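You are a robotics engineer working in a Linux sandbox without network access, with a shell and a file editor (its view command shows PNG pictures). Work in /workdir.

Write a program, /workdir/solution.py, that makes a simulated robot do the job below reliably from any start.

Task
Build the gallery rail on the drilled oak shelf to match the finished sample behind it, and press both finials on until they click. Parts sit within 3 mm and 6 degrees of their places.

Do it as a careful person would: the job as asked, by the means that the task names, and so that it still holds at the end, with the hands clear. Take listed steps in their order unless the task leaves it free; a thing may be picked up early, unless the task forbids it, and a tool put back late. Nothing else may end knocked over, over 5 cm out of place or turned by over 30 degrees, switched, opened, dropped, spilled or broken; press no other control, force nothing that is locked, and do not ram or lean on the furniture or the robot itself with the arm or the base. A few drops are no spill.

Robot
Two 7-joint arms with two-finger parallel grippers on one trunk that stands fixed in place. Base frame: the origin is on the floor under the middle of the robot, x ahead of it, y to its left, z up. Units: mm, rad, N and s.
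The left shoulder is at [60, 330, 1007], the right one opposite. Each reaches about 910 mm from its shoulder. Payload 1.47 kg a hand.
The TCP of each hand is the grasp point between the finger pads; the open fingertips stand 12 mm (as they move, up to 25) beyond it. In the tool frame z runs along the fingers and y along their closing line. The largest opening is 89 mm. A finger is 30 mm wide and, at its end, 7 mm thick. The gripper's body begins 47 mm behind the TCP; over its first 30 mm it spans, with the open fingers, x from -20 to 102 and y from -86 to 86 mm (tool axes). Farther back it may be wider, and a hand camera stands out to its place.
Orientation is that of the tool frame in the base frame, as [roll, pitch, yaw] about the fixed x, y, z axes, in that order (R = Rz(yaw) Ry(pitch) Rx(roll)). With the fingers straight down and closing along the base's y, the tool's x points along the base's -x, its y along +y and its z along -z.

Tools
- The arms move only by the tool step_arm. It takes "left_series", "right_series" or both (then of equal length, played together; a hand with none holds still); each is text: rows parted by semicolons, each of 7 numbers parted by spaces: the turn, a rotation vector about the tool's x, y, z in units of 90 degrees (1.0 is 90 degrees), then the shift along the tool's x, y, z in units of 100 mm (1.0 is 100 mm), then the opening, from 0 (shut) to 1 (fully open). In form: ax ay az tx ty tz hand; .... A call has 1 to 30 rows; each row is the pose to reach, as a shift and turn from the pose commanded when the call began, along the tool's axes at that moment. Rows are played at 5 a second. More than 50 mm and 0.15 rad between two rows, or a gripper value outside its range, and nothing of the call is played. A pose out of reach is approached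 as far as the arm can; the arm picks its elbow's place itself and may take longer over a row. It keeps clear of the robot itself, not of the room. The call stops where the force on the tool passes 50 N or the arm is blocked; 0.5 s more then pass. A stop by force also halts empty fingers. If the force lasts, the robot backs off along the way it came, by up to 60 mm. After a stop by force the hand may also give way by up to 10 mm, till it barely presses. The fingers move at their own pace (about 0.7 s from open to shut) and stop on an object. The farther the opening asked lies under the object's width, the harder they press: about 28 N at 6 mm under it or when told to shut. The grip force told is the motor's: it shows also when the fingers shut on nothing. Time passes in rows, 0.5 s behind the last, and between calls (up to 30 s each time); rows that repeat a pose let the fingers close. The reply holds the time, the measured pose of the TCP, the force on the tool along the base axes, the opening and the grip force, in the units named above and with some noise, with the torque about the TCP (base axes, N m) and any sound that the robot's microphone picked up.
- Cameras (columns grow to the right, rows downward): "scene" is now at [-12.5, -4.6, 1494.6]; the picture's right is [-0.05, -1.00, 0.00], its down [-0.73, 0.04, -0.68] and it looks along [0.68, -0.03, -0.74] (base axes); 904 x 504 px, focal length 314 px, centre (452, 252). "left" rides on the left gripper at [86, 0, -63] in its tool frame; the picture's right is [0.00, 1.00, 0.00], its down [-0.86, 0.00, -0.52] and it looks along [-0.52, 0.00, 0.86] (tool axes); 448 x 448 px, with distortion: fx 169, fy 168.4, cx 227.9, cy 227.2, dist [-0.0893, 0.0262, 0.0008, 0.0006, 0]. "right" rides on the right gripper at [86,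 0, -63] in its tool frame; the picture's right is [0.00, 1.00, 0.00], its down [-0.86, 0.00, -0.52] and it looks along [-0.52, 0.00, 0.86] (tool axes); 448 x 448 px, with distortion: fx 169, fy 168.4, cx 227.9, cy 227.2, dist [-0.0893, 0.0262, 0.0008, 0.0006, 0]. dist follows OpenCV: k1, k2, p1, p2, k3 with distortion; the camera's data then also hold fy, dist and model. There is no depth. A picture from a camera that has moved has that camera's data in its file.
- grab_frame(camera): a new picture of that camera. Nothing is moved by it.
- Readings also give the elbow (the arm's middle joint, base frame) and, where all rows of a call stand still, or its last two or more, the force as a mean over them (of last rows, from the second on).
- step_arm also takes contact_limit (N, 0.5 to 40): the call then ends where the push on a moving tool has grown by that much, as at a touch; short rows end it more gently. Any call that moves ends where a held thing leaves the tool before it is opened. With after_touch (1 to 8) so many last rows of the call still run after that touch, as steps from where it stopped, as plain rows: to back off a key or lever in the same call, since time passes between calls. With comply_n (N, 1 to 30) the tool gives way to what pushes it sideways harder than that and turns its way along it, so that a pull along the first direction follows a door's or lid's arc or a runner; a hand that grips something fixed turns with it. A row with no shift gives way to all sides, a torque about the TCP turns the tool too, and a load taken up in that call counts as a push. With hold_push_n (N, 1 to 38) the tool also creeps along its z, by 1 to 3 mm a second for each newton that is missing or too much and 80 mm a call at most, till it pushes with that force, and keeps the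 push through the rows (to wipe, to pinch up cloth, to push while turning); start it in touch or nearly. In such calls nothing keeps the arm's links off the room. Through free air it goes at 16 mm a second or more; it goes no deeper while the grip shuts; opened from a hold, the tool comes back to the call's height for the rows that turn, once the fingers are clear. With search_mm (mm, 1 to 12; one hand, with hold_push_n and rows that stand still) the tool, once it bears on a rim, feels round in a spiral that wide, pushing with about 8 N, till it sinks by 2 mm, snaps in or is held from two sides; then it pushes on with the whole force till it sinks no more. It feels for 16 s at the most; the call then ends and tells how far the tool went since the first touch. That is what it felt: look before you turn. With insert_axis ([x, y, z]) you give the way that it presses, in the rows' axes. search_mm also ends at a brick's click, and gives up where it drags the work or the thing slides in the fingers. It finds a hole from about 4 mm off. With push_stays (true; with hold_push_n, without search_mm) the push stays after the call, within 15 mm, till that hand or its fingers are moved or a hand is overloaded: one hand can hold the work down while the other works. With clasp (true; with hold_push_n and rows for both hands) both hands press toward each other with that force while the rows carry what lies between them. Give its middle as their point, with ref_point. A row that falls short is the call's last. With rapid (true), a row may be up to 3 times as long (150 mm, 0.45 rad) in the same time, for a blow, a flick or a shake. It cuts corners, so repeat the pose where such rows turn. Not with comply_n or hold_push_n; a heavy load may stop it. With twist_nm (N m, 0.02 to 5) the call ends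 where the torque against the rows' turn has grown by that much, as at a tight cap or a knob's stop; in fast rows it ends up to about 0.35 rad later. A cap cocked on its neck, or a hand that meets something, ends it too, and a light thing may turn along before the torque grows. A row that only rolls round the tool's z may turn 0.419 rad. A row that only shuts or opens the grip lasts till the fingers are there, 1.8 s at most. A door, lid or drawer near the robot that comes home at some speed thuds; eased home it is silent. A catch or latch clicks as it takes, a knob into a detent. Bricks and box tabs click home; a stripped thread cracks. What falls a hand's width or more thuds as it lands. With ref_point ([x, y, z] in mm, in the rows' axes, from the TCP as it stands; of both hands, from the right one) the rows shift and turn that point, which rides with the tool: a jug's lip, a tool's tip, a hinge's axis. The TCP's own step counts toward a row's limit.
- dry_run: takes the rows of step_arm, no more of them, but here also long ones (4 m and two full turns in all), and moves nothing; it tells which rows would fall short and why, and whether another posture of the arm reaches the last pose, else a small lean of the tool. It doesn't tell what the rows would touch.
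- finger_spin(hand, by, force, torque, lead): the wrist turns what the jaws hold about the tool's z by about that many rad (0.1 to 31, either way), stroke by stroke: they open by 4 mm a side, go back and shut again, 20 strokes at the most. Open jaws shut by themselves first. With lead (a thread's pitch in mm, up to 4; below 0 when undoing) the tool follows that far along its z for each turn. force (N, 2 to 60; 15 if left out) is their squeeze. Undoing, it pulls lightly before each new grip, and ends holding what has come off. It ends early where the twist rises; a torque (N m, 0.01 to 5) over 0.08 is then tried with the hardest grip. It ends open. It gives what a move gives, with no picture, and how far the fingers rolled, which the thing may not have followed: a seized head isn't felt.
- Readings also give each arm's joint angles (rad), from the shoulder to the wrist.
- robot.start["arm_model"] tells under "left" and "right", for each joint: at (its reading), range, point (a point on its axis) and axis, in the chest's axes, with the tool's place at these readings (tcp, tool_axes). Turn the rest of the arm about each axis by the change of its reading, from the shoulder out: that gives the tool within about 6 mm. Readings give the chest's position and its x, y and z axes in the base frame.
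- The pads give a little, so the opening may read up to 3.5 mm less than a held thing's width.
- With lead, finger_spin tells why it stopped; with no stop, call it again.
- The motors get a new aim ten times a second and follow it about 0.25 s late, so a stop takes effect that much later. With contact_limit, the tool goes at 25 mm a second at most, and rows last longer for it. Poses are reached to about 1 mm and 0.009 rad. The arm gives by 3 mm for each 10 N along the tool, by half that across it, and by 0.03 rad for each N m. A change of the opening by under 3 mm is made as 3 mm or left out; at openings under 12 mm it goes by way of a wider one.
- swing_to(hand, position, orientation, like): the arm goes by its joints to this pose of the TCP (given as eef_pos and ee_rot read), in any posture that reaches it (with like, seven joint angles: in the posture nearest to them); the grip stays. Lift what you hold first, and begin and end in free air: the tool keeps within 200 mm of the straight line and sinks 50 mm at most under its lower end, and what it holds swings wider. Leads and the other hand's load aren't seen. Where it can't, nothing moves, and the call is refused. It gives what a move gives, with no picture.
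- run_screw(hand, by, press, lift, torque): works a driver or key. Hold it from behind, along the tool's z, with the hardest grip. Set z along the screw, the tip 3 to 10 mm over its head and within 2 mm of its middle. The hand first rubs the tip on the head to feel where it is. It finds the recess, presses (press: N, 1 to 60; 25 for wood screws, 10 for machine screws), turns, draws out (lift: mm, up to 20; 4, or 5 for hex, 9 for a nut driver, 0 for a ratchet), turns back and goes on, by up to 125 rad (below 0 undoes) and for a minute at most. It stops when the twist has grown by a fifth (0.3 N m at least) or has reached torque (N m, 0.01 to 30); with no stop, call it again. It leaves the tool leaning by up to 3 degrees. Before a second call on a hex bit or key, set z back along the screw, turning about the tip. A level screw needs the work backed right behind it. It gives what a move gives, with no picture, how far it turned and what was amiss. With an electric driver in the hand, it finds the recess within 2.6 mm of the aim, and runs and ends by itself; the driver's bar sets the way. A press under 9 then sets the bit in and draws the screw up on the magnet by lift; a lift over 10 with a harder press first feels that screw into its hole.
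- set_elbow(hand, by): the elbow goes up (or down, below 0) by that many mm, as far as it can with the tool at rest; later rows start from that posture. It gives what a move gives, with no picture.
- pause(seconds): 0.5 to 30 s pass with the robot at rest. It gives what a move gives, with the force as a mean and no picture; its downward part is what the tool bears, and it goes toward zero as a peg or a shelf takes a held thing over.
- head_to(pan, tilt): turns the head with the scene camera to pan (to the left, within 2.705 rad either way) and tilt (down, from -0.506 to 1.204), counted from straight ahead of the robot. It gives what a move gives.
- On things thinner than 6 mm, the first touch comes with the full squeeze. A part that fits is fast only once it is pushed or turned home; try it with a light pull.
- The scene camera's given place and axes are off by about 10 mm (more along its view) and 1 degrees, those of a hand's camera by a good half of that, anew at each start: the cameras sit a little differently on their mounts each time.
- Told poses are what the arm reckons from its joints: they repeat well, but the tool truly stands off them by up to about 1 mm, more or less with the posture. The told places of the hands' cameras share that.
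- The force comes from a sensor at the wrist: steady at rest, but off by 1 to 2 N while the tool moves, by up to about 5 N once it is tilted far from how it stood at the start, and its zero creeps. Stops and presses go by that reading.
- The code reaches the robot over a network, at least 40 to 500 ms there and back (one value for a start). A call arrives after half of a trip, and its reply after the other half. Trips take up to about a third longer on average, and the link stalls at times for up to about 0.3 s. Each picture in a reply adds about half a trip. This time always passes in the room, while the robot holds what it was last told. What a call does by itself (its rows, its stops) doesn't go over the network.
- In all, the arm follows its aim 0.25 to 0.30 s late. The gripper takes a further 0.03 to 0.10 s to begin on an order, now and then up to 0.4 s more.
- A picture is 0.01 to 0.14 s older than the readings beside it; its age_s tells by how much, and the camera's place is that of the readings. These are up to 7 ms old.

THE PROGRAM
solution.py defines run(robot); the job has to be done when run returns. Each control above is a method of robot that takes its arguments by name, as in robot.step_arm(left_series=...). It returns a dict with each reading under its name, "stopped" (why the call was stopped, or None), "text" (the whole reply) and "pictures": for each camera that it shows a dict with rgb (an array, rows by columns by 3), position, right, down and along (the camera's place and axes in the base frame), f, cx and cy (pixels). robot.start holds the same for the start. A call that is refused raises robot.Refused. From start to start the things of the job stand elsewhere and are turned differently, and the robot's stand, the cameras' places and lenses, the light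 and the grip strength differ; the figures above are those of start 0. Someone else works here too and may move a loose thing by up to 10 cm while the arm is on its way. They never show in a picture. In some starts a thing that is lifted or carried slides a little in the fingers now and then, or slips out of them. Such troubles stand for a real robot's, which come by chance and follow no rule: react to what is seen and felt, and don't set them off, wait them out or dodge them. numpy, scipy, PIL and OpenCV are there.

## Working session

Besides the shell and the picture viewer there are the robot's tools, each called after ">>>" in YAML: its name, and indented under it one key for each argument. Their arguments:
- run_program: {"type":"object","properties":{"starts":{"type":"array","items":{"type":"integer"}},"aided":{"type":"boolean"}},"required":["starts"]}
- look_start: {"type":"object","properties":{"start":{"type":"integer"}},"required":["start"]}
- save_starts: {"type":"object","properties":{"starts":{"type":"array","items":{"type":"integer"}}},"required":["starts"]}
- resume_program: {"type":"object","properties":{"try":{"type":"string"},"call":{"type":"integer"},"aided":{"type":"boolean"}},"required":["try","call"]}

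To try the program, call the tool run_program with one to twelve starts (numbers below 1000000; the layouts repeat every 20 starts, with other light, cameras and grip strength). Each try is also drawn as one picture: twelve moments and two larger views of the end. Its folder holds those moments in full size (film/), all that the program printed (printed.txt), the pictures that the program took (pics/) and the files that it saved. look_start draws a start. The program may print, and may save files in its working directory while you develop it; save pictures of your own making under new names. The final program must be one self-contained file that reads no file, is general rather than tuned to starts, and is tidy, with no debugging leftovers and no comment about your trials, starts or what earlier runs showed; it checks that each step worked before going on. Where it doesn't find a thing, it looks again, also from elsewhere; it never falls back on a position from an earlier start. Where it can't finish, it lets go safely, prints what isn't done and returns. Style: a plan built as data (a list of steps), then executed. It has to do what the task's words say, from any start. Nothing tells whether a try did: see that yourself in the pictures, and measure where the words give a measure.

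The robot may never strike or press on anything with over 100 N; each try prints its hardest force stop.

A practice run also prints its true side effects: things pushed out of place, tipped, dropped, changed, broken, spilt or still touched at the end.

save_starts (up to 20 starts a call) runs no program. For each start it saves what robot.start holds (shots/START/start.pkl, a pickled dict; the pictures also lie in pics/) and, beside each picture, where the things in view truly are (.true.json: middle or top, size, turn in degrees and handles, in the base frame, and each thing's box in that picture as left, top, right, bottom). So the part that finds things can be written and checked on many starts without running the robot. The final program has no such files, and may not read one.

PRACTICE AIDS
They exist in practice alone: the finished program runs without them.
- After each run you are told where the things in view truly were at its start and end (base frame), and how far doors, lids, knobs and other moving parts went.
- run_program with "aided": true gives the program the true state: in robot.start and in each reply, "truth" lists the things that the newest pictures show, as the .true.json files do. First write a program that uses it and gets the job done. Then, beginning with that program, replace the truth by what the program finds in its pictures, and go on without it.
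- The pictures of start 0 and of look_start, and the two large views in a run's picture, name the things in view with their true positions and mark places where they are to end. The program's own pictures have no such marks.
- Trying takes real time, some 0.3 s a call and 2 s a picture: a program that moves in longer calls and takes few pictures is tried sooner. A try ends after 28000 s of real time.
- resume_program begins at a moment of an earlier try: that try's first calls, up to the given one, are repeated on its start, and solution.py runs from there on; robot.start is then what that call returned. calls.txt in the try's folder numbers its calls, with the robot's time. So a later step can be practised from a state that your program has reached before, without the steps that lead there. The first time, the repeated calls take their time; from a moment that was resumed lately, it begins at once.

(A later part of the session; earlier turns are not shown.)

```bash
cd /workdir; cat dev/src/50_grips* dev/src/70_plan*
```

```text
# ---------------------------------------------------------------- grips

Grip = namedtuple("Grip", "local cost width gap")
SPINS = np.array([frame(yaw=yaw) for yaw in range(0, 360, 10)])
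OPEN_BY, TIPPED = 16.0, 22.0


def pad_grip(width, point, lean, depth, aside=0.0, yaw=0.0, roll=0.0):
    """The tool's pose on a part that has the point on the pads, depth behind their tips."""
    return tool(point, yaw, lean, roll) @ frame((-aside, 0, depth - fingertip(width)))


def low_grip(width, along, lean, yaw=0.0):
    """A grip on a low part, with the pads' lowest corner just above its foot."""
    tilt, side = np.radians(max(abs(lean), 1)), np.copysign(1, lean)
    inward = min(15 * np.cos(tilt), 11 / np.tan(2 * tilt))
    return frame((along, 0, 2.0), yaw) @ pad_grip(width, (-side * inward, 0, 0), lean, 0, -15 * side)


def stations(kind):
    return (-30, -10, 10, 30, 50) if kind is SHORT_RAIL else range(-144, 145, 36)


def fine_grips(kind, upright):
    """The ways to hold a well measured part so that it can be put in its place, each with its drawback."""
    width = kind.width
    if kind is FINIAL and upright:
        ways = [(low_grip(width, 0, lean), ((lean - 10) / 35) ** 2) for lean in (0, 10, 20, 28, 35, 42)]
    elif kind is FINIAL:
        ways = [(pad_grip(width, (0, 0, 13), 82, 5.5, -2.5), 0.0)]
    elif kind in PEGS and upright:
        point = (0, 0, 33 if kind is SPINDLE else 24)
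        ways = [(pad_grip(width, point, lean, 0), ((lean - 12) / 30) ** 2) for lean in (5, 12, 20, 27, 34, 41, 48)]
    elif kind in PEGS:
        ways = [(pad_grip(width, (0, 0, 42), lean, 3.5, 9), 1.0) for lean in (68, 76)]
    else:
        choices = [(x, yaw, lean, (x / 120) ** 2 + ((lean - 10) / 45) ** 2)
                   for x in stations(kind) for yaw in (0, 180) for lean in (-30, -15, 0, 15, 25, 35, 45)]
        ways = [(low_grip(width, x, lean, yaw), cost) for x, yaw, lean, cost in choices]
        ways += [(pad_grip(width, (x, 0, 7), lean, 10, 0, yaw, roll), cost + 5) for x, yaw, lean, cost in choices
                 for roll in (-35, 35) if kind is LONG_RAIL and abs(lean) < 30]
    return [Grip(local, cost, width, width + OPEN_BY) for local, cost in ways]


def rough_grips(kind, bed):
    """The ways to get hold of a part at all, wherever it lies: across it, askew or, a peg, by its ends."""
    length, width, _ = np.ptp(place(bed, kind.corners), axis=0)
    if kind is FINIAL:
        askew = 2 * (length > width + 1) * abs(RING[::2, 1])
        ways = [(low_grip(width, 0, lean, yaw), (lean / 45) ** 2 + cost, width, length)
                for yaw, cost in zip(range(0, 360, 30), askew) for lean in (0, 20, 35, 50)]
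    else:
        places, skews = ((-18, 0, 18), (0, -20, 20, -35, 35)) if kind.round else (stations(kind), (0,))
        ways = [(low_grip(width, x, lean, yaw + skew), (3 * x / length) ** 2 + (lean / 45) ** 2 + abs(skew) / 25,
                 width, width / np.cos(np.radians(skew)) + 30 * np.tan(np.radians(abs(skew))))
                for x, lean, yaw, skew in itertools.product(places, (-30, -15, 0, 15, 30, 45), (0, 180), skews)]
    if kind in PEGS:
        ways += [(frame((0, y, 0)) @ low_grip(length, 0, lean, yaw), 2 + (lean / 45) ** 2, length, length)
                 for y in (-11, 0, 11) for lean in (0, 20) for yaw in (-90, 90)]
    return [Grip(inv(bed) @ local, cost + squeeze, held, min(span + spare, FULL_GAP))
            for local, cost, held, span in ways for spare, squeeze in ((OPEN_BY, 0.0), (OPEN_BY / 2, 1.0))]


def pushing_grips(thing, ahead):
    """The ways to set the shut fingertips just behind a part, to push it along the x axis of a pose under it."""
    ways, solid = [], place(inv(ahead), thing.corners)
    fingers = np.vstack([lattice(box, 4) for box in hand_boxes(0)[[0, 1, 4, 5]]])
    for yaw, lean, roll in itertools.product(range(0, 360, 90), (-20, 0, 20, 35, 45), (-35, -20, 0, 20, 35)):
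        points = place(tool(0, yaw, lean, roll), fingers)
        lift = 4.5 - points[:, 2].min()
        tips = points[points[:, 2] + lift < solid[:, 2].max() + 4]
        for side in np.linspace(-1, 1, 7):
            aside = side * (13 if yaw % 180 else 7) - tips[:, 1].mean()
            pose = tool((solid[:, 0].min() - 4 - tips[:, 0].max(), aside, lift), yaw, lean, roll)
            ways.append(Grip(inv(thing.pose) @ ahead @ pose, norm([lean / 40, roll / 30, side * 0.7]) ** 2, 0, 0))
    return ways


def passing_grips(rail, sign, yaw):
    """The grips of giver and taker for a quarter turn of a rail, and the bed that it then has."""
    def across(bed, along):
        width = np.ptp(place(bed, rail.kind.corners)[:, 1])
        local = inv(bed) @ low_grip(width, along * np.cos(np.radians(yaw)), 0, yaw)
        return Grip(local, 0.0, width, width + OPEN_BY)

    give = across(rail.bed, -28)
    turned = max(rail.kind.beds, key=lambda bed: sign * bed[2, :3] @ give.local[:3, 1])
    return give, across(turned, 28), turned


def tipped(thing):
    """A finial leaning on the rim of its foot, from where it rights itself."""
    return Thing(thing.kind, thing.pose @ frame((0, 0, thing.kind.radius * np.sin(np.radians(TIPPED))), 0, -TIPPED))


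def readings(thing):
    """A lying spindle has its top at whichever end suits."""
    if thing.kind is not SPINDLE or thing.upright:
        return [thing]
    return [thing, Thing(SPINDLE, frame(thing.middle, 180) @ frame(-thing.middle) @ thing.pose)]


def standings(thing):
    """The poses that count as the same: a round part on its foot may be turned any way."""
    if not (thing.kind.round and thing.upright) or thing.rough:
        return thing.pose[None]
    origin = frame(thing.pose[:3, 3])
    return origin @ SPINS @ inv(origin) @ thing.pose


# ---------------------------------------------------------------- choosing arm, grip and way

Leg = namedtuple("Leg", "cost arm thing grip start goal spot", defaults=[None] * 6)
HOVER, RELAY_COST = 55.0, 2.0


def cheapest(legs):
    return min(legs, key=lambda leg: leg.cost, default=Leg(np.inf))


class Planner(Bench):
    """Finds the easiest way to move a part. A leg is one move with one grip, from where it is to a spot."""

    def crowding(self, tools, thing, width, gap):
        """How little room the hand has round a thing at each of a stack of tool poses; infinite if it has none."""
        hand = place(tools, np.vstack([corners(box) for box in (*hand_boxes(gap)[:8], *hand_boxes(width))]))
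        clear = hand[..., 2] - self.table
        for plank in (other for other in self.others(thing) if not other.kind.round):
            clear = np.minimum(clear, box_distance(place(inv(plank.pose), hand), plank.kind.boxes))
        free = (clear[:, :128].min(axis=1) > 1.2) & (clear[:, 128:].min(axis=1) > 6)
        cost = np.where(free, 0.0, np.inf)
        solid = np.vstack([place(other.pose, other.kind.skin) for other in self.others(thing)])
        coarse = self.clutter[::4, ::4]
        cells = AREA[0] + CELL * 4 * np.argwhere(coarse & ~ndimage.binary_erosion(coarse))
        unknown = np.vstack([np.c_[cells, np.full(len(cells), self.table + height)] for height in (50, 100, 150)])
        for points, least, wanted in ((solid, 1.5, 8.0), (unknown, -np.inf, 12.0)):
            points = points[box_distance(points[:, :2], [np.percentile(tools[:, :2, 3], (0, 100), axis=0)]) < 170]
            if len(points) and free.any():
                in_tool = place(np.float32(inv(tools[free])), np.float32(points))
                space = box_distance(in_tool, hand_boxes(gap)).min(axis=1)
                cost[free] += np.where(space < least, np.inf, np.minimum(np.maximum(0, 1 - space / wanted) ** 2, 3))
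        return cost

    def access(self, thing, spot, ways):
        """For each arm and grip, how awkward it is to hold the thing at a spot, and the tool's best pose for it."""
        tools = standings(spot)[None] @ np.array([way.local for way in ways])[:, None]
        strain = np.array([np.maximum(arm.strain(tools), arm.strain(raised(tools, HOVER))) for arm in self.arms])
        cost = np.where(strain > 1.5, np.inf, strain + [(arm.posture(tools)[2] / 200) ** 2 for arm in self.arms])
        for size in {(way.width, way.gap) for way in ways}:
            chosen = np.isfinite(cost).any(axis=0) & np.array([[(way.width, way.gap) == size] for way in ways])
            if chosen.any():
                cost[:, chosen] += self.crowding(tools[chosen], thing, *size)
        return cost.min(axis=2), tools[np.arange(len(ways)), cost.argmin(axis=2)]

    def legs(self, thing, starts, ways, ends, only=None):
        """The easiest leg from each start to one of the ends, given as (spot, cost of going on from there)."""
        ends = [(spot, rest) for spot, rest in ends if rest < np.inf]
        if not (ends and ways):
            return [Leg(np.inf)] * len(starts)
        tips = thing.kind is FINIAL and not starts[0].upright and not ends[0][0].rough
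        arrivals = [self.access(thing, tipped(spot) if tips else spot, ways) for spot, _ in ends]
        onward = np.array([cost + rest for (cost, _), (_, rest) in zip(arrivals, ends)]) + [way.cost for way in ways]
        found = []
        for start in starts:
            cost, takes = self.access(thing, start, ways)
            cost[[only not in (None, arm) for arm in self.arms]] = np.inf
            total = cost + self.misgiving(takes) + onward
            end, arm, way = np.unravel_index(np.argmin(total), total.shape)
            grip, spot = ways[way]._replace(local=inv(start.pose) @ takes[arm, way]), ends[end][0]
            goal = Thing(thing.kind, None)
            goal.put(arrivals[end][1][arm, way] @ inv(grip.local), spot.carrier)
            found.append(Leg(total.min(), self.arms[arm], thing, grip, start, goal, spot))
        return found

    def misgiving(self, tools):
        """A cost for the tool poses that are much like one at which a grip failed."""
        return sum(2.0 * (norm((tools - pose)[..., :3, :] * [25, 25, 25, 1], axis=(-2, -1)) < 12)
                   for pose in self.failed_grips)

    def routes(self, thing, starts, goals, relay=True):
        """The first leg of the easiest way to one of the goals, from each of some spots that the thing may have."""
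        ends = [(goal, 0.0) for goal in goals if thing.kind is not FINIAL or starts[0].upright]
        stops = self.stops(thing) if relay else []
        if stops:
            ends += [(stop, RELAY_COST + leg.cost) for stop, leg in zip(stops, self.routes(thing, stops, goals, False))]
        return self.legs(thing, starts, fine_grips(thing.kind, starts[0].upright), ends)

    def stops(self, thing):
        """Where a part can be set down on its way, to be taken anew."""
        kind = thing.kind
        if kind is LONG_RAIL:
            height = PEG_BODY + RAIL_HEIGHT * 0.75
            return [Thing(kind, frame((x, 5, height), 90, 1.1), self.shelf) for x in (0, 30, 55)]
        if kind is FINIAL:
            points = np.array([(x, y, self.table) for x in (540, 590) for y in range(-160, 161, 80)])
            return [Thing(kind, frame(point)) for point in points[self.room(points, thing) > 35]]
        spots = self.free_holes(kind) if kind in PEGS else [
            Thing(kind, frame((18 * np.cos(np.radians(yaw)) ** 2, y, 0), yaw), self.shelf)
            for y in (-72, 0, 72) for yaw in range(0, 360, 30)]
        return [spot for spot in spots if self.is_free(spot, self.others(thing))]

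    @staticmethod
    def is_free(spot, things):
        return all(distance(thing, spot) > 6 for thing in things if thing.kind in PARTS)

    def table_spots(self, thing, bed):
        """Roomy spots on the bare table, left, right and midway, for a part on one of its beds, with their costs."""
        yaws, zones = range(0, 360, 30), np.arange(-450, 451, 25)[:36].reshape(3, -1)
        poses = np.array([[[frame((x, y, self.table), yaw) for x in range(535, 760, 20) for y in zone]
                           for zone in zones] for yaw in yaws]) @ bed
        room = self.room(place(poses, thing.kind.skin[::4]), thing).min(axis=-1)
        way = norm(poses[..., :3, 3] - thing.pose[:3, 3], axis=-1)
        cost = np.where(room > 10, 3 * np.maximum(0, 1 - room / 50) ** 2 + way / 500, np.inf)
        cost += np.maximum(0, poses[..., 0, 3] - 620) / 300
        cost += sum(norm(poses[..., :3, 3] - spot.pose[:3, 3], axis=-1) < 60 for spot in self.used_spots)
        return [(Thing(thing.kind, row[np.argmin(costs)], rough=True), costs.min())
                for row, costs in zip(poses.reshape(-1, *poses.shape[2:]), cost.reshape(-1, cost.shape[2]))
                if costs.min() < np.inf]

    def table_leg(self, thing, bed, ways, goals, arm=None):
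        """The easiest leg onto the bare table, to a spot from where the part can be brought on."""
        ends = self.table_spots(thing, bed)
        spots = [spot for spot, _ in ends]
        if not spots:
            return Leg(np.inf)
        onward = [self.handover(thing, spot)[0] for spot in spots] if spots[0].overturned else \
            self.routes(thing, spots, goals)
        ends = [(spot, cost + min(leg.cost, 15)) for (spot, cost), leg in zip(ends, onward)]
        return self.legs(thing, [Thing(thing.kind, thing.pose, rough=True)], ways, ends, arm)[0]

    def push_leg(self, thing):
        """The easiest way to push a part out of a tight place, to where the fingers get round it."""
        grips, level, legs = rough_grips(thing.kind, thing.bed), thing.pose @ inv(thing.bed), []
        least = {other: min(distance(thing, other), 0) - 2 for other in self.others(thing)}
        for yaw in heading(level[:, 0]) + np.arange(0, 360, 90):
            ahead, ends = frame(level[:3, 3], yaw), []
            track = [Thing(thing.kind, frame(step * ahead[:3, 0]) @ thing.pose, rough=True)
                     for step in range(0, 131, 10)]
            for count, spot in enumerate(track):
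                if spot.middle[0] < 520 or any(distance(spot, other) < least[other] for other in least):
                    break
                if count in (1, 2, 3, 4, 6, 9, 13):
                    cost = self.access(thing, spot, grips)[0] + [grip.cost for grip in grips]
                    ends.append((spot, np.sort(cost, axis=None)[3] + count / 10))
            legs += self.legs(thing, track[:1], pushing_grips(thing, ahead), ends)
        return cheapest(legs)

    def draw_leg(self, goal):
        """The easiest way to draw the shelf by its far edge, best hooked a little toward its nearer end."""
        shelf, legs = self.shelf, []
        best = -30 * np.sign(shelf.pose[0, 1])
        for y in range(-105, 106, 15):
            ways = pushing_grips(shelf, shelf.pose @ frame((0, y, -17)))
            legs += self.legs(shelf, [shelf], ways, [(goal, ((y - best) / 35) ** 2)])
        return cheapest(legs)

    def handover(self, rail, spot):
        """How best to take a rail at a spot so that passing it on turns it upward; the taker's grip; the new bed."""
        found = []
        for (index, giver), yaw in itertools.product(enumerate(self.arms), (0, 180)):
            give, take, turned = passing_grips(spot, giver.sign, yaw)
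            if turned[2, 2] > spot.bed[2, 2] + 0.5:
                found.append((Leg(self.access(rail, spot, [give])[0][index, 0], giver, rail, give), take, turned))
        return min(found, key=lambda option: option[0].cost)
```

```bash
cd /workdir; cat dev/src/80_work*
```

```text
# ---------------------------------------------------------------- handling

ENTRY = {SPINDLE: 10.0, POST: 10.0, SHORT_RAIL: 24.0, LONG_RAIL: 17.0, FINIAL: 10.0}
PAD = np.array([[-15.0, 0, 25], [15, 0, 25]])
FIRM = np.array([0.6, 0.8, 0.6, 0.3, 0.7, 0.3])
SLACK = np.array([3.0, 0.8, 3.0, 1.0, 2.5, 0.3])
WIGGLES = [(1, 0), (-1, 1), (-1, -1), (1, -1)]
RETRIES = np.vstack([(0, 0), 2 * RING[::8], (0, 0), 2 * RING[4::8], 3.6 * RING[::3]])
NEST, ROLLS = 10.0, range(-35, 36, 5)


class Handler(Planner):
    """Takes, carries, puts down and presses."""
    origin = None

    def check_base(self, arm, thing, view):
        """Measures anew what a thing stands on; if the hand hides too much of it, from further back."""
        base, here = thing.carrier, arm.aim
        if not self.refresh_base(base, [view], thing.middle):
            arm.travel(frame((0, 0, 30) + 90 * arm.inward) @ here, self.relief())
            if not self.refresh_base(base, [arm.look()], thing.middle):
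                raise Trouble(f"the {base.kind.name} is not where it was")
            arm.travel(here, self.relief())

    # ------------------------------------------------------------ taking

    def pick(self, arm, thing, grip):
        kind = thing.kind
        self.use(arm)
        away = -(thing.pose @ grip.local)[:3, 2] if thing.rough and kind is FINIAL else UP
        hover = frame(HOVER * away) @ thing.pose @ grip.local
        extra = max(0, arm.shortfall(hover, self.relief(), FULL_GAP))
        arm.travel(raised(hover, extra), self.floor, FULL_GAP)
        view = arm.look()
        if thing.carrier:
            self.check_base(arm, thing, view)
        if not (thing.pegged or thing.rough or self.refresh(thing, [view])):
            self.things.remove(thing)
            raise Trouble(f"the {kind.name} is not where it was")
        goal = thing.pose @ grip.local
        above = max(thing.corners[:, 2].max() - place(goal, PAD)[:, 2].min(), 0) + (8 if thing.rough else 4)
        arm.follow([arm.aim], grip.gap, rest=2)
        arm.follow([frame(HOVER * away) @ goal, frame((above + 8) * away) @ goal], stride=20)
        arm.settle(frame(above * away) @ goal, PAD.mean(axis=0), 0.6)
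        if not self.close_on(arm, goal, away, grip, 7.0 if thing.rough else 3.5):
            self.things.remove(thing)
            self.failed_grips.append(goal)
            raise Trouble(f"the fingers did not get hold of the {kind.name}")
        self.origin = Thing(kind, thing.local, thing.carrier)
        arm.take(thing)
        if thing.rough:
            out = (25 if away is UP else HOVER) * away + 3 * UP
            if not arm.follow([frame(out) @ arm.aim], stride=5, contact_limit=10):
                raise Trouble(f"the {kind.name} is caught")
        else:
            arm.follow([raised(arm.aim, 4), raised(arm.aim, 14)])

    @staticmethod
    def close_on(arm, goal, away, grip, slack):
        """Goes the last bit to a grip and shuts the fingers; tells whether they met the part and nothing else."""
        if not arm.follow([frame(away * (away @ (goal - arm.pose)[:3, 3])) @ arm.aim], stride=5, contact_limit=6):
            note("touched at", away @ (arm.pose - goal)[:3, 3], arm.force)  #D
            if away @ (arm.pose - goal)[:3, 3] > slack:
                return False
            arm.follow([frame(1.5 * away) @ arm.aim])
        arm.grip(0)
        note("gripped", arm.opening, arm.force, steps_of(inv(goal) @ arm.pose))  #D
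        return (grip.width - 2.5 if slack < 5 else 4) < arm.opening < grip.width + 6

    def lookout(self, arm, near):
        """A pose like the given one and near it, in which the load hangs low over bare table."""
        thing = arm.load
        shifts = np.array([(x, y, 0) for x in range(-312, 97, 12) for y in range(-240, 241, 12)], float)
        poses = np.tile(near, (len(shifts), 1, 1))
        poses[:, :3, 3] += shifts
        poses[:, 2, 3] += arm.shortfall(poses, self.relief()) + 1
        eyes, points = (poses @ arm.mount)[:, None, :3, 3], place(poses @ thing.local, thing.kind.skin[::7])
        behind = eyes + (points - eyes) * (eyes[..., 2:] - self.table) / (eyes - points)[..., 2:]
        room = self.room(np.concatenate([behind, points], axis=1), thing)
        cost = norm(shifts, axis=1) + 2 * poses[:, 2, 3] + 100 * arm.strain(poses)
        cost += 3 * np.maximum(0, poses[:, 0, 3] - 760)
        return poses[np.argmin(cost + 25 * np.maximum(0, 16 - room).mean(axis=1))]

    def check_load(self, arm, goal, doubtful):
        """Looks at the held part against bare table near its goal, to learn how it sits in the fingers.

        A peg shows little of its tilt and slide, and a finial none, so there a poor fit is no ground for doubt.
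        """
        thing, kind = arm.load, arm.load.kind
        if kind is FINIAL and arm.slid:
            raise Trouble("the finial has shifted in the fingers")
        arm.travel(self.lookout(arm, goal.pose @ inv(thing.local)), self.relief())
        if arm.slid:
            arm.rise(SLIDE)
        view, others = arm.look(), self.others(thing)
        pads = view.tool @ frame((0, 0, fingertip(kind.width) - 9))
        pose, share = fit(thing, [view], others, FIRM, pads)
        note("in hand", steps_of(inv(pads) @ pose @ inv(thing.pose) @ pads), share, "at", thing.middle)  #D
        end_on = kind.round and unit(view.camera[:3, 3] - thing.middle) @ thing.pose[:3, 2] > 0.93
        if kind is not FINIAL and (arm.slid or doubtful and not end_on or share < 0.7 and not kind.round):
            slides = [0] if kind.round and not arm.slid else (-5, 0, 6, 12, 18)
            swivels = [0] if kind.round else np.arange(-2, 3) * 600 / np.ptp(kind.corners[:, 0])
            guesses = [pads @ frame(lean=swivel) @ inv(pads) @ raised(thing.pose, -slide)
                       for slide in slides for swivel in swivels]
            other, better = best_fit(kind, guesses, [view], others, SLACK, pivot=pads)
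            note("in hand, slack", steps_of(inv(pads) @ other @ inv(thing.pose) @ pads), better)  #D
            if better > max(share + 0.15 * (not arm.slid), 0.65):
                pose, share = other, better
        if share > 0.4:
            thing.put(pose, arm)
        elif not kind.round:
            raise Trouble(f"the {kind.name} does not sit in the fingers as it should")
        arm.slid = False
        return view

    # ------------------------------------------------------------ putting

    def aim_at(self, arm, goal, entry, doubtful):
        """Measures load and goal anew, and leaves the load hanging over the goal."""
        thing = arm.load
        view = self.check_load(arm, goal, doubtful)
        arm.travel(raised(goal.pose @ inv(thing.local), entry + 30), self.relief())
        if goal.carrier:
            self.check_base(arm, goal, arm.look())
        arm.tare()
        if thing.kind in PEGS:
            self.gauge_peg(arm, goal, view)

    def gauge_peg(self, arm, goal, view):
        """Touches the top beside the hole, which tells how far the peg's foot hangs down."""
        peg, entry = arm.load, ENTRY[arm.load.kind]
        aside = 8 * unit((goal.carrier.middle - goal.middle) * [1, 1, 0])
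        arm.follow([frame(aside + (0, 0, entry + 10)) @ goal.pose @ inv(peg.local)], rest=2)
        if arm.touch(40) and not arm.slid:
            error, at_first = (arm.pose @ [peg.local, arm.first_hold])[:, 2, 3] - goal.pose[2, 3] - entry
            if abs(error) > 2 > abs(at_first):
                peg.local, error = arm.first_hold, at_first
            note("flat off by", error)  #D
            peg.put(raised(peg.pose, -error), arm)
            if abs(error) > 2:
                seen = Thing(peg.kind, view.tool @ peg.local)
                foot = frame(seen.pose[:3, 3] - entry * seen.pose[:3, 2], tool_angles(view.tool)[0])
                pose, share = fit(seen, [view], self.others(peg), SLACK * [1, 1, 0.03, 1, 1, 1], foot)
                note("in hand, pinned", steps_of(inv(foot) @ pose @ inv(seen.pose) @ foot), share)  #D
                peg.local = inv(view.tool) @ pose if share > 0.65 else peg.local
        arm.rise(goal.pose[2, 3] + entry + 6 - peg.pose[2, 3])

    @staticmethod
    def seat(arm, goal, entry):
        """Lowers the load, going where a chamfer pushes it; tells whether it went all the way down."""
        height, play = entry + 4, 1.2 if arm.load.kind in PEGS else 4
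        for count, wiggle in enumerate(2 * WIGGLES):
            if not arm.touch(height + 7) or arm.slid:
                break
            height, push = arm.load.pose[2, 3] - goal.pose[2, 3], arm.force - arm.zero
            note("put at", steps_of(inv(goal.pose) @ arm.load.pose), arm.opening)  #D
            if height < play:
                return height > -play
            entered = height < entry - 0.9
            drag = DRIFT * push[2] * arm.inward[:2]
            deflected = norm(push[:2] - drag) > 0.2 * push[2] + 0.2 and norm(push[:2]) > 0.25 * push[2]
            if not (entered or deflected and count < 2):
                break
            arm.follow([frame((*(unit(push[:2]) if deflected else wiggle), 3)) @ arm.aim], rest=1)
        return False

    def ease_in(self, arm, goal):
        """Shifts the long rail outward and toward its low end, so that it cannot hang on a short rail's shoulder.

        Held near one end, that end is known to be down; else the tilt of the hand tells, or the other way is tried.
        """
        rail = arm.load
        outward = -self.shelf.pose[:3, 0]
        downhill = np.sign(inv(rail.local)[0, 3] / 100 - np.degrees(rail.pose[2, 0])) * rail.pose[:3, 0]
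        for shift in (1.3 * downhill + 1.3 * outward, -2.4 * downhill):
            arm.follow([frame(shift + 2.5 * UP) @ arm.aim], rest=1)
            arm.touch(9)
            note("eased", shift, steps_of(inv(goal.pose) @ rail.pose), arm.force - arm.zero)  #D
            if rail.pose[2, 3] < goal.pose[2, 3] + 2.6:
                return

    def put_down(self, arm, goal, entry):
        """Brings the load onto its place; entry is the height above it at which pins and holes first meet."""
        thing = arm.load
        for attempt, shift in enumerate(RETRIES):
            if attempt % 4 == 0 or arm.slid:
                self.aim_at(arm, goal, entry, attempt > 0)
            if arm.slid:
                continue
            key = place(thing.local, np.array([[0, 0, thing.kind.foot]]))[0]
            pose = frame((*shift, entry + 4)) @ goal.pose @ inv(thing.local)
            arm.settle(pose, key, 0.4 if entry else 2, 0.15 if thing.kind is LONG_RAIL else 0.4)
            note("put", np.array(shift), "from", steps_of(inv(goal.pose) @ thing.pose))  #D
            if self.seat(arm, goal, entry):
                return
            height = thing.pose[2, 3] - goal.pose[2, 3]
            arm.slid |= not -4 < height < entry + 3
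            arm.rise(max(entry + 6 - height, 6))
        raise Trouble(f"the {thing.kind.name} would not go onto its place")

    def let_go(self, arm, spot, gap):
        thing, arm.load = arm.load, None
        thing.local, thing.carrier, thing.rough = spot.local, spot.carrier, spot.rough
        arm.aim[2, 3] = arm.pose[2, 3]
        arm.grip(gap)
        arm.rise(45)

    def lay(self, arm, above):
        """Lowers the load from a pose just over the table until it touches, and lets go."""
        thing = arm.load
        arm.travel(above, self.relief())
        arm.rise(-35, stride=2, contact_limit=3)
        self.let_go(arm, Thing(thing.kind, thing.pose, rough=True), arm.opening + OPEN_BY)

    def unload(self, arm):
        """Gets a hand empty and clear: a peg goes back into its hole, else it is laid on the table like any part."""
        with suppress(Trouble):
            if arm.holding and self.origin.pegged:
                self.put_down(arm, self.origin, ENTRY[arm.load.kind])
                self.let_go(arm, self.origin, arm.opening + OPEN_BY)
        with suppress(Trouble):
            if arm.holding:
                pose = arm.taken_at @ frame(lean=25 * self.origin.pegged)
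                pose[:3, 3] = min(arm.aim[0, 3], 600), arm.aim[1, 3], self.table
                self.lay(arm, self.lookout(arm, pose))
        if arm.load:
            self.things.remove(arm.load)
            arm.load = None
        with suppress(Trouble):
            if not arm.parked:
                arm.grip(arm.gap or arm.opening + OPEN_BY)
                arm.rise(50)
                arm.park(self.floor)

    def withdraw(self):
        for arm in sorted(self.arms, key=lambda arm: arm.parked):
            self.unload(arm)

    def push(self, arm, start, shift, most=4):
        """Lowers the shut fingers beside a thing and moves them along, pushing no harder than most."""
        self.use(arm)
        arm.travel(raised(start, HOVER), self.floor, 0)
        if arm.follow([start], stride=5, contact_limit=4):
            arm.follow([frame(shift + 8 * unit(shift)) @ start], stride=4, contact_limit=most)
            arm.follow([frame(-3 * unit(shift)) @ arm.aim])
        arm.rise(HOVER)

    def pass_over(self, giver, taker, grip):
        """Passes a rail from one hand to the other, which comes at it from a quarter turn further round."""
        rail = giver.load
        giver.travel(tool((580, 0, self.floor + 50), roll=-45 * giver.sign), self.relief())
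        goal = rail.pose @ grip.local
        taker.travel(goal @ frame((0, 0, -60)), self.floor, grip.gap)
        if not self.close_on(taker, goal, -goal[:3, 2], grip, 3.5):
            taker.grip(grip.gap)
            taker.follow([goal @ frame((0, 0, -60))])
            self.use(giver)
            raise Trouble(f"the {rail.kind.name} could not be passed to the other hand")
        taker.take(rail)
        giver.load = None
        giver.grip(giver.opening + OPEN_BY)
        giver.follow([giver.aim @ frame((0, 0, -60))])
        self.use(taker)

    # ------------------------------------------------------------ pressing

    def bear_on(self, thing, point, poses, gap, most):
        """Presses down on a point of a thing with the fingertips, until it clicks or the push has grown to most.

        Tells whether it clicked, and how far above their pose the fingers stayed.
        """
        ways = [Grip(pose, (roll / 25) ** 2, gap, gap + 20) for roll, pose in zip(ROLLS, poses)]
        cost, poses = self.access(thing, Thing(FINIAL, frame(point)), ways)
        index = np.unravel_index(np.argmin(cost + [way.cost for way in ways]), cost.shape)
        if cost[index] == np.inf:
            raise Trouble(f"the {thing.kind.name} cannot be reached to press on it")
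        arm, pose = self.arms[index[0]], poses[index]
        self.use(arm)
        arm.travel(raised(pose, 30), self.floor, gap)
        arm.settle(raised(pose, 12), PAD.mean(axis=0), 0.8)
        arm.tare()
        push, clicked, moving = 0.0, False, True
        while moving and not clicked and push < most and arm.pose[2, 3] > pose[2, 3] - 12:
            drift, step = (arm.pose - pose)[:3, 3] * [1, 1, 0], 3 if push < 36 else 1.5
            shift = step * (DRIFT * arm.inward * (push > 1) - UP) - 0.5 * drift
            moving = arm.follow([frame(shift) @ arm.aim], rest=2) and arm.aim[2, 3] > pose[2, 3] - 60
            push = (arm.force - arm.zero)[2]
            clicked = any(sound in arm.reply.get("heard", "") for sound in ("snap", "click"))
            note("press", tool_angles(pose), arm.aim[:3, 3] - pose[:3, 3], arm.pose[:3, 3] - pose[:3, 3], arm.force - arm.zero, arm.opening)  #D
        height = arm.pose[2, 3] - pose[2, 3]
        arm.follow([raised(pose, max(height, 0) + 2)], stride=10)
        arm.follow([raised(pose, 40)], 30)
        return clicked, height

    def click_on(self, finial):
        """Presses on a finial with its top nested between the fingertips; tells whether it clicked.

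        Slanted fingers are set a little short, or they would push the post over outward.
        """
        poses = [tool((0, -np.sign(roll), 15), 0, 0, roll) @ frame((0, 0, -7 - fingertip(NEST))) for roll in ROLLS]
        return self.bear_on(finial, finial.pose[:3, 3], poses, NEST, 44)[0]

    def tamp(self, rail, point):
        """Presses on a rail's top with the edge of the shut fingers; tells how far it stands proud."""
        poses = [tool(0, 0, 0, roll) @ frame((0, -2 * np.sign(roll), -fingertip(0))) for roll in ROLLS]
        return self.bear_on(rail, point, poses, 0, 7)[1]
```

```bash
cd /workdir; cat dev/sq.sh; ls runs/040_start413 | head -30; ls runs/040_start413/ck* | tail -3; dev/sq.sh runs/040_start413 'TROUBLE|=====|laid|found|lead' 70 170
```

```text
#!/bin/bash
# sq.sh dir 'start regex' nlines : squeezed log, only last press line of each press
awk -v s="$2" '$0~s{p=1} p' $1/log.txt | grep -v " touch \|there?\|refresh \(rack\|finial\|shelf\)\|flat off" | awk '/press \[/{if(prev&&substr($1,3)+0>pc+2)print prev; prev=$0; pc=substr($1,3)+0; next}{if(prev)print prev; prev=""; print} END{print prev}' | sed 's/  */ /g; s/\[ /[/g' | cut -c1-${4:-165} | head -$3
calls.txt
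ck0064.pkl
ck0090.pkl
ck0132.pkl
ck0160.pkl
ck0187.pkl
ck0216.pkl
ck0243.pkl
ck0274.pkl
ck0304.pkl
ck0336.pkl
ck0386.pkl
ck0411.pkl
ck0435.pkl
ck0459.pkl
ck0483.pkl
ck0507.pkl
ck0531.pkl
ck0555.pkl
ck0579.pkl
ck0603.pkl
ck0627.pkl
ck0651.pkl
ck0675.pkl
ck0699.pkl
film
film.png
log.txt
moves.pkl
pics
runs/040_start413/ck0651.pkl
runs/040_start413/ck0675.pkl
runs/040_start413/ck0699.pkl
[c38 v15 t75] lead long rail 0.97 [572.69 66.74 738.96 85.26 0. ] -> 1.00 [571.71 67.48 746.29] [-0. 0. 1.] 
[c38 v15 t75] FOUND long rail [571.71 67.48 746.29] None
[c46 v18 t91] fit 0.84 [0. 0. 1. 737.51]
[c46 v18 t91] lead short rail 0.91 [710.55 -326.77 739.36 165.95 -0.33] -> 1.00 [709.08 -327.37 745.99] [0. 0. 1.] 
[c46 v18 t91] FOUND short rail [709.08 -327.37 745.99] None
[c52 v21 t102] fit 0.85 [0. 0. 1. 737.17]
[c52 v21 t102] lead short rail 0.90 [703.96 -258.34 740.2 173.24 -1.02] -> 1.00 [703.6 -258.89 745.97] [0. 0. 1.] 
[c52 v21 t102] FOUND short rail [703.6 -258.89 745.97] None
[c58 v24 t112] fit 0.93 [-1. 0. 0. 749.46]
[c58 v24 t112] lead finial 0.63 [602.6 -249.32 738.96 66.25 0. ] -> 1.00 [601.83 -253.18 749.46] [-1. 0. 0.] 
[c58 v24 t112] FOUND finial [601.83 -253.18 749.46] None
[c64 v27 t124] fit 0.97 [-0. -0. 1. 739.84]
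[c64 v27 t124] lead finial 0.50 [532.45 -234.75 738.96 70.72 0. ] -> 1.00 [530.62 -237.3 751.59] [-0. -0. 1.] 
[c64 v27 t124] FOUND finial [530.62 -237.3 751.59] None
[c64 v27 t124] ===== stand a spindle 2.20 left [724.06 311.6 780.05] [50.01 11.99 -0.01] grip [-3.36 -3.99 57.5 ] 29.00 -> [682.86 2.94 783.34] [-29.89 11.75 -0.18]
[c73 v28 t165] gripped 12.90 [-0.1 0. 0.1] [0.46 -0.18 -0.16 0.11 -0.02 -0.03]
[c76 v29 t171] in hand [0.27 -0.44 0.26 0.1 0.21 0.02] 0.97 at [635.96 -8.89 785.13]
[c84 v30 t182] put [0. 0.] from [-0.35 -0.1 13.4 -0.02 -0.01 0.13]
[c86 v30 t188] put at [-0.09 0.23 0. -0.02 -0.01 0.13] 12.90
[c90 v31 t192] ===== stand a spindle 2.19 left [724.09 347.35 780.04] [50.04 11.99 -0.01] grip [-3.36 -3.99 57.5 ] 29.00 -> [682.2 74.85 783.11] [-19.85 11.75 -0.18]
[c98 v32 t229] gripped 12.90 [0. 0.2 -0.1] [0.04 0.12 -0.36 0.07 -0.13 -0.12]
[c100 v32 t232] STOP stopped in row 8 (left hand): the held thing left the tool; the commanded pose is now the 
[c100 v32 t232] TROUBLE the spindle slipped out of the fingers
[c124 v41 t270] refresh long rail [0.23 -0.32 0.29 -0.08 0.02 -0.01] 0.98
[c124 v41 t270] refresh short rail [0.29 0.3 -0.42 0.01 0.01 0.07] 0.93
[c124 v41 t270] refresh short rail [0.53 0.51 -1.01 -0. -0.07 -0.08] 0.91
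[c132 v44 t285] fit 0.90 [-1. 0. -0. 746.89]
[c132 v44 t285] lead spindle 0.77 [689.12 266.55 738.96 16.96 0. ] -> 1.00 [690.32 269.43 746.88] [-1. 0. -0.] 
[c132 v44 t285] FOUND spindle [690.32 269.43 746.88] None
[c132 v44 t285] ===== stand a spindle 2.18 left [724.09 384.15 780.04] [50.21 11.99 -0.01] grip [-3.36 -3.99 57.5 ] 29.00 -> [683.07 74.97 783.11] [-19.97 11.75 -0.18]
[c139 v45 t324] gripped 12.90 [0.1 -0.1 0. ] [-0.43 -0.53 0.66 0.2 0.1 0.07]
[c142 v46 t330] in hand [0.12 -0.23 0.17 0.04 0.12 0.01] 0.97 at [635.47 62.25 784.81]
[c154 v47 t345] put [0. 0.] from [-0.06 0.21 14.39 0.12 0.03 0.06]
[c156 v47 t350] put at [0.65 0.36 0.1 0.21 -0.04 0.06] 12.90
[c160 v48 t355] ===== stand a spindle 2.21 left [676.41 311.65 780.05] [50.15 11.99 -0.01] grip [-3.36 -3.99 57.5 ] 29.00 -> [682.52 146.97 782.89] [-19.89 11.75 -0.18]
[c167 v49 t390] gripped 12.90 [0.1 0. 0.3] [-0.11 0.65 -0.28 -0.06 -0.3 -0.12]
[c170 v50 t395] in hand [-0.05 0.24 0.02 0.03 0.02 0.01] 0.98 at [634.87 134.41 783.94]
[c181 v51 t409] put [0. 0.] from [-0.2 0.34 13.9 0.04 -0.28 -0.1 ]
[c183 v51 t414] put at [-0.14 0.81 0. 0.15 -0.23 -0.07] 12.90
[c187 v52 t421] ===== stand a spindle 2.22 left [675.94 348.04 780.05] [50.18 11.99 -0.01] grip [-3.36 -3.99 57.5 ] 29.00 -> [683.44 -68.98 783.56] [-29.82 11.75 -0.18]
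[c195 v53 t452] gripped 12.90 [0.4 0. 0.2] [0.08 -0.29 0.17 -0.17 0.1 -0.13]
[c198 v54 t459] in hand [0.04 -0.01 -0.04 -0.01 0.33 -0. ] 0.98 at [635.49 -69.36 783.34]
[c210 v55 t474] put [0. 0.] from [-0.18 -0.22 14. 0.08 0.28 0.07]
[c212 v55 t479] put at [0.08 0.15 0. 0.01 0.2 0.05] 12.90
[c216 v56 t484] ===== stand a spindle 2.34 left [676.18 384.12 780.04] [50.17 19.99 -0.01] grip [-5.51 -6.56 56.53] 29.00 -> [682.43 -141.24 783.79] [-39.86 19.75 -0.18]
[c223 v57 t510] gripped 12.90 [-0.2 0.2 -0.2] [0.16 0.69 0.03 0.36 -0.11 -0.08]
[c226 v58 t517] in hand [-0.09 0.61 -0.15 0.44 0.38 0.17] 0.92 at [634.83 -141.81 783.58]
[c237 v59 t532] put [0. 0.] from [0.08 0.18 14.5 0.13 0.08 0.01]
[c239 v59 t537] put at [-0.01 0.46 -0.1 0.13 0.08 0.01] 12.90
[c243 v60 t542] ===== stand a spindle 0.12 right [682.22 -141. 783.79] [40.12 19.75 -0.18] grip [-6.73 -5.39 56.52] 29.00 -> [804.24 -140.8 783.26] [10.12 19.75 -0.18]
[c253 v61 t558] gripped 12.90 [0.8 -0.3 0.7] [0.86 -0.51 0.49 -0.17 -0.27 0.11]
[c256 v62 t562] in hand [-0.03 -0.32 -0. -0.14 -0.14 -0.05] 0.82 at [768.48 -188.62 784.16]
[c268 v63 t577] put [0. 0.] from [-0.11 0.24 14.2 -0.2 0.17 0.11]
[c270 v63 t582] put at [0.34 0.62 -0.3 -0.2 0.17 0.11] 12.90
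[c274 v64 t589] ===== stand a spindle 0.83 left [724.21 420.58 780.03] [70.22 33.99 -0.01] grip [-4.8 -13.16 53.76] 29.00 -> [744.99 -141.26 783.52] [-19.99 33.75 -0.18]
[c284 v65 t606] gripped 12.90 [-0.3 1. -0.1] [0.03 -0.13 0.38 0.38 -0.07 -0.25]
[c287 v66 t614] in hand [0.07 0.08 0.17 0.12 -0.37 0.08] 0.89 at [710.09 -188.85 784.21]
[c296 v67 t626] put [0. 0.] from [0.44 -0.25 13.78 0.04 0.15 0. ]
[c300 v67 t633] put at [0.62 0.33 0.1 0.07 0.04 -0. ] 12.50
[c304 v68 t638] ===== stand a post 0.11 left [724.05 456.41 787.03] [-9.77 19.99 -0.01] grip [-8.45 1.49 47.58] 36.00 -> [682.3 -141.04 790.79] [-39.88 19.75 -0.18]
[c312 v69 t653] gripped 19.10 [0.8 -0.1 -0.2] [0.11 -0.04 0.15 0.09 -0.28 -0.16]
[c316 v70 t662] in hand [-0.41 0.22 -0.63 0.09 -0.88 0.03] 0.91 at [647.37 -189.65 791.48]
[c325 v71 t674] put [0. 0.] from [0.32 -0.06 14.31 -0.15 -0.26 0.01]
[c327 v71 t678] put at [0.2 0.18 9.5 -0.09 -0.21 0.03] 19.10
[c332 v71 t685] put at [-0.79 0.14 0.3 -0.14 -0.2 0.01] 19.10
[c336 v72 t690] ===== stand a spindle 0.17 left [676.62 419.96 780.04] [60.2 11.99 -0.01] grip [-2.61 -4.51 57.5 ] 29.00 -> [803.92 219.37 782.14] [-9.91 11.75 -0.18]
[c344 v73 t703] gripped 12.90 [0. 0.4 -0.1] [0.06 0.26 0.25 0.08 -0.02 -0.16]
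[c347 v74 t708] in hand [0.15 -0.03 0.14 0.09 -0. 0.02] 0.97 at [768.75 267.2 783.34]
[c348 v74 t710] STOP stopped in row 4 (left hand): the held thing left the tool; the commanded pose is now the 
[c348 v74 t710] TROUBLE the spindle slipped out of the fingers
```

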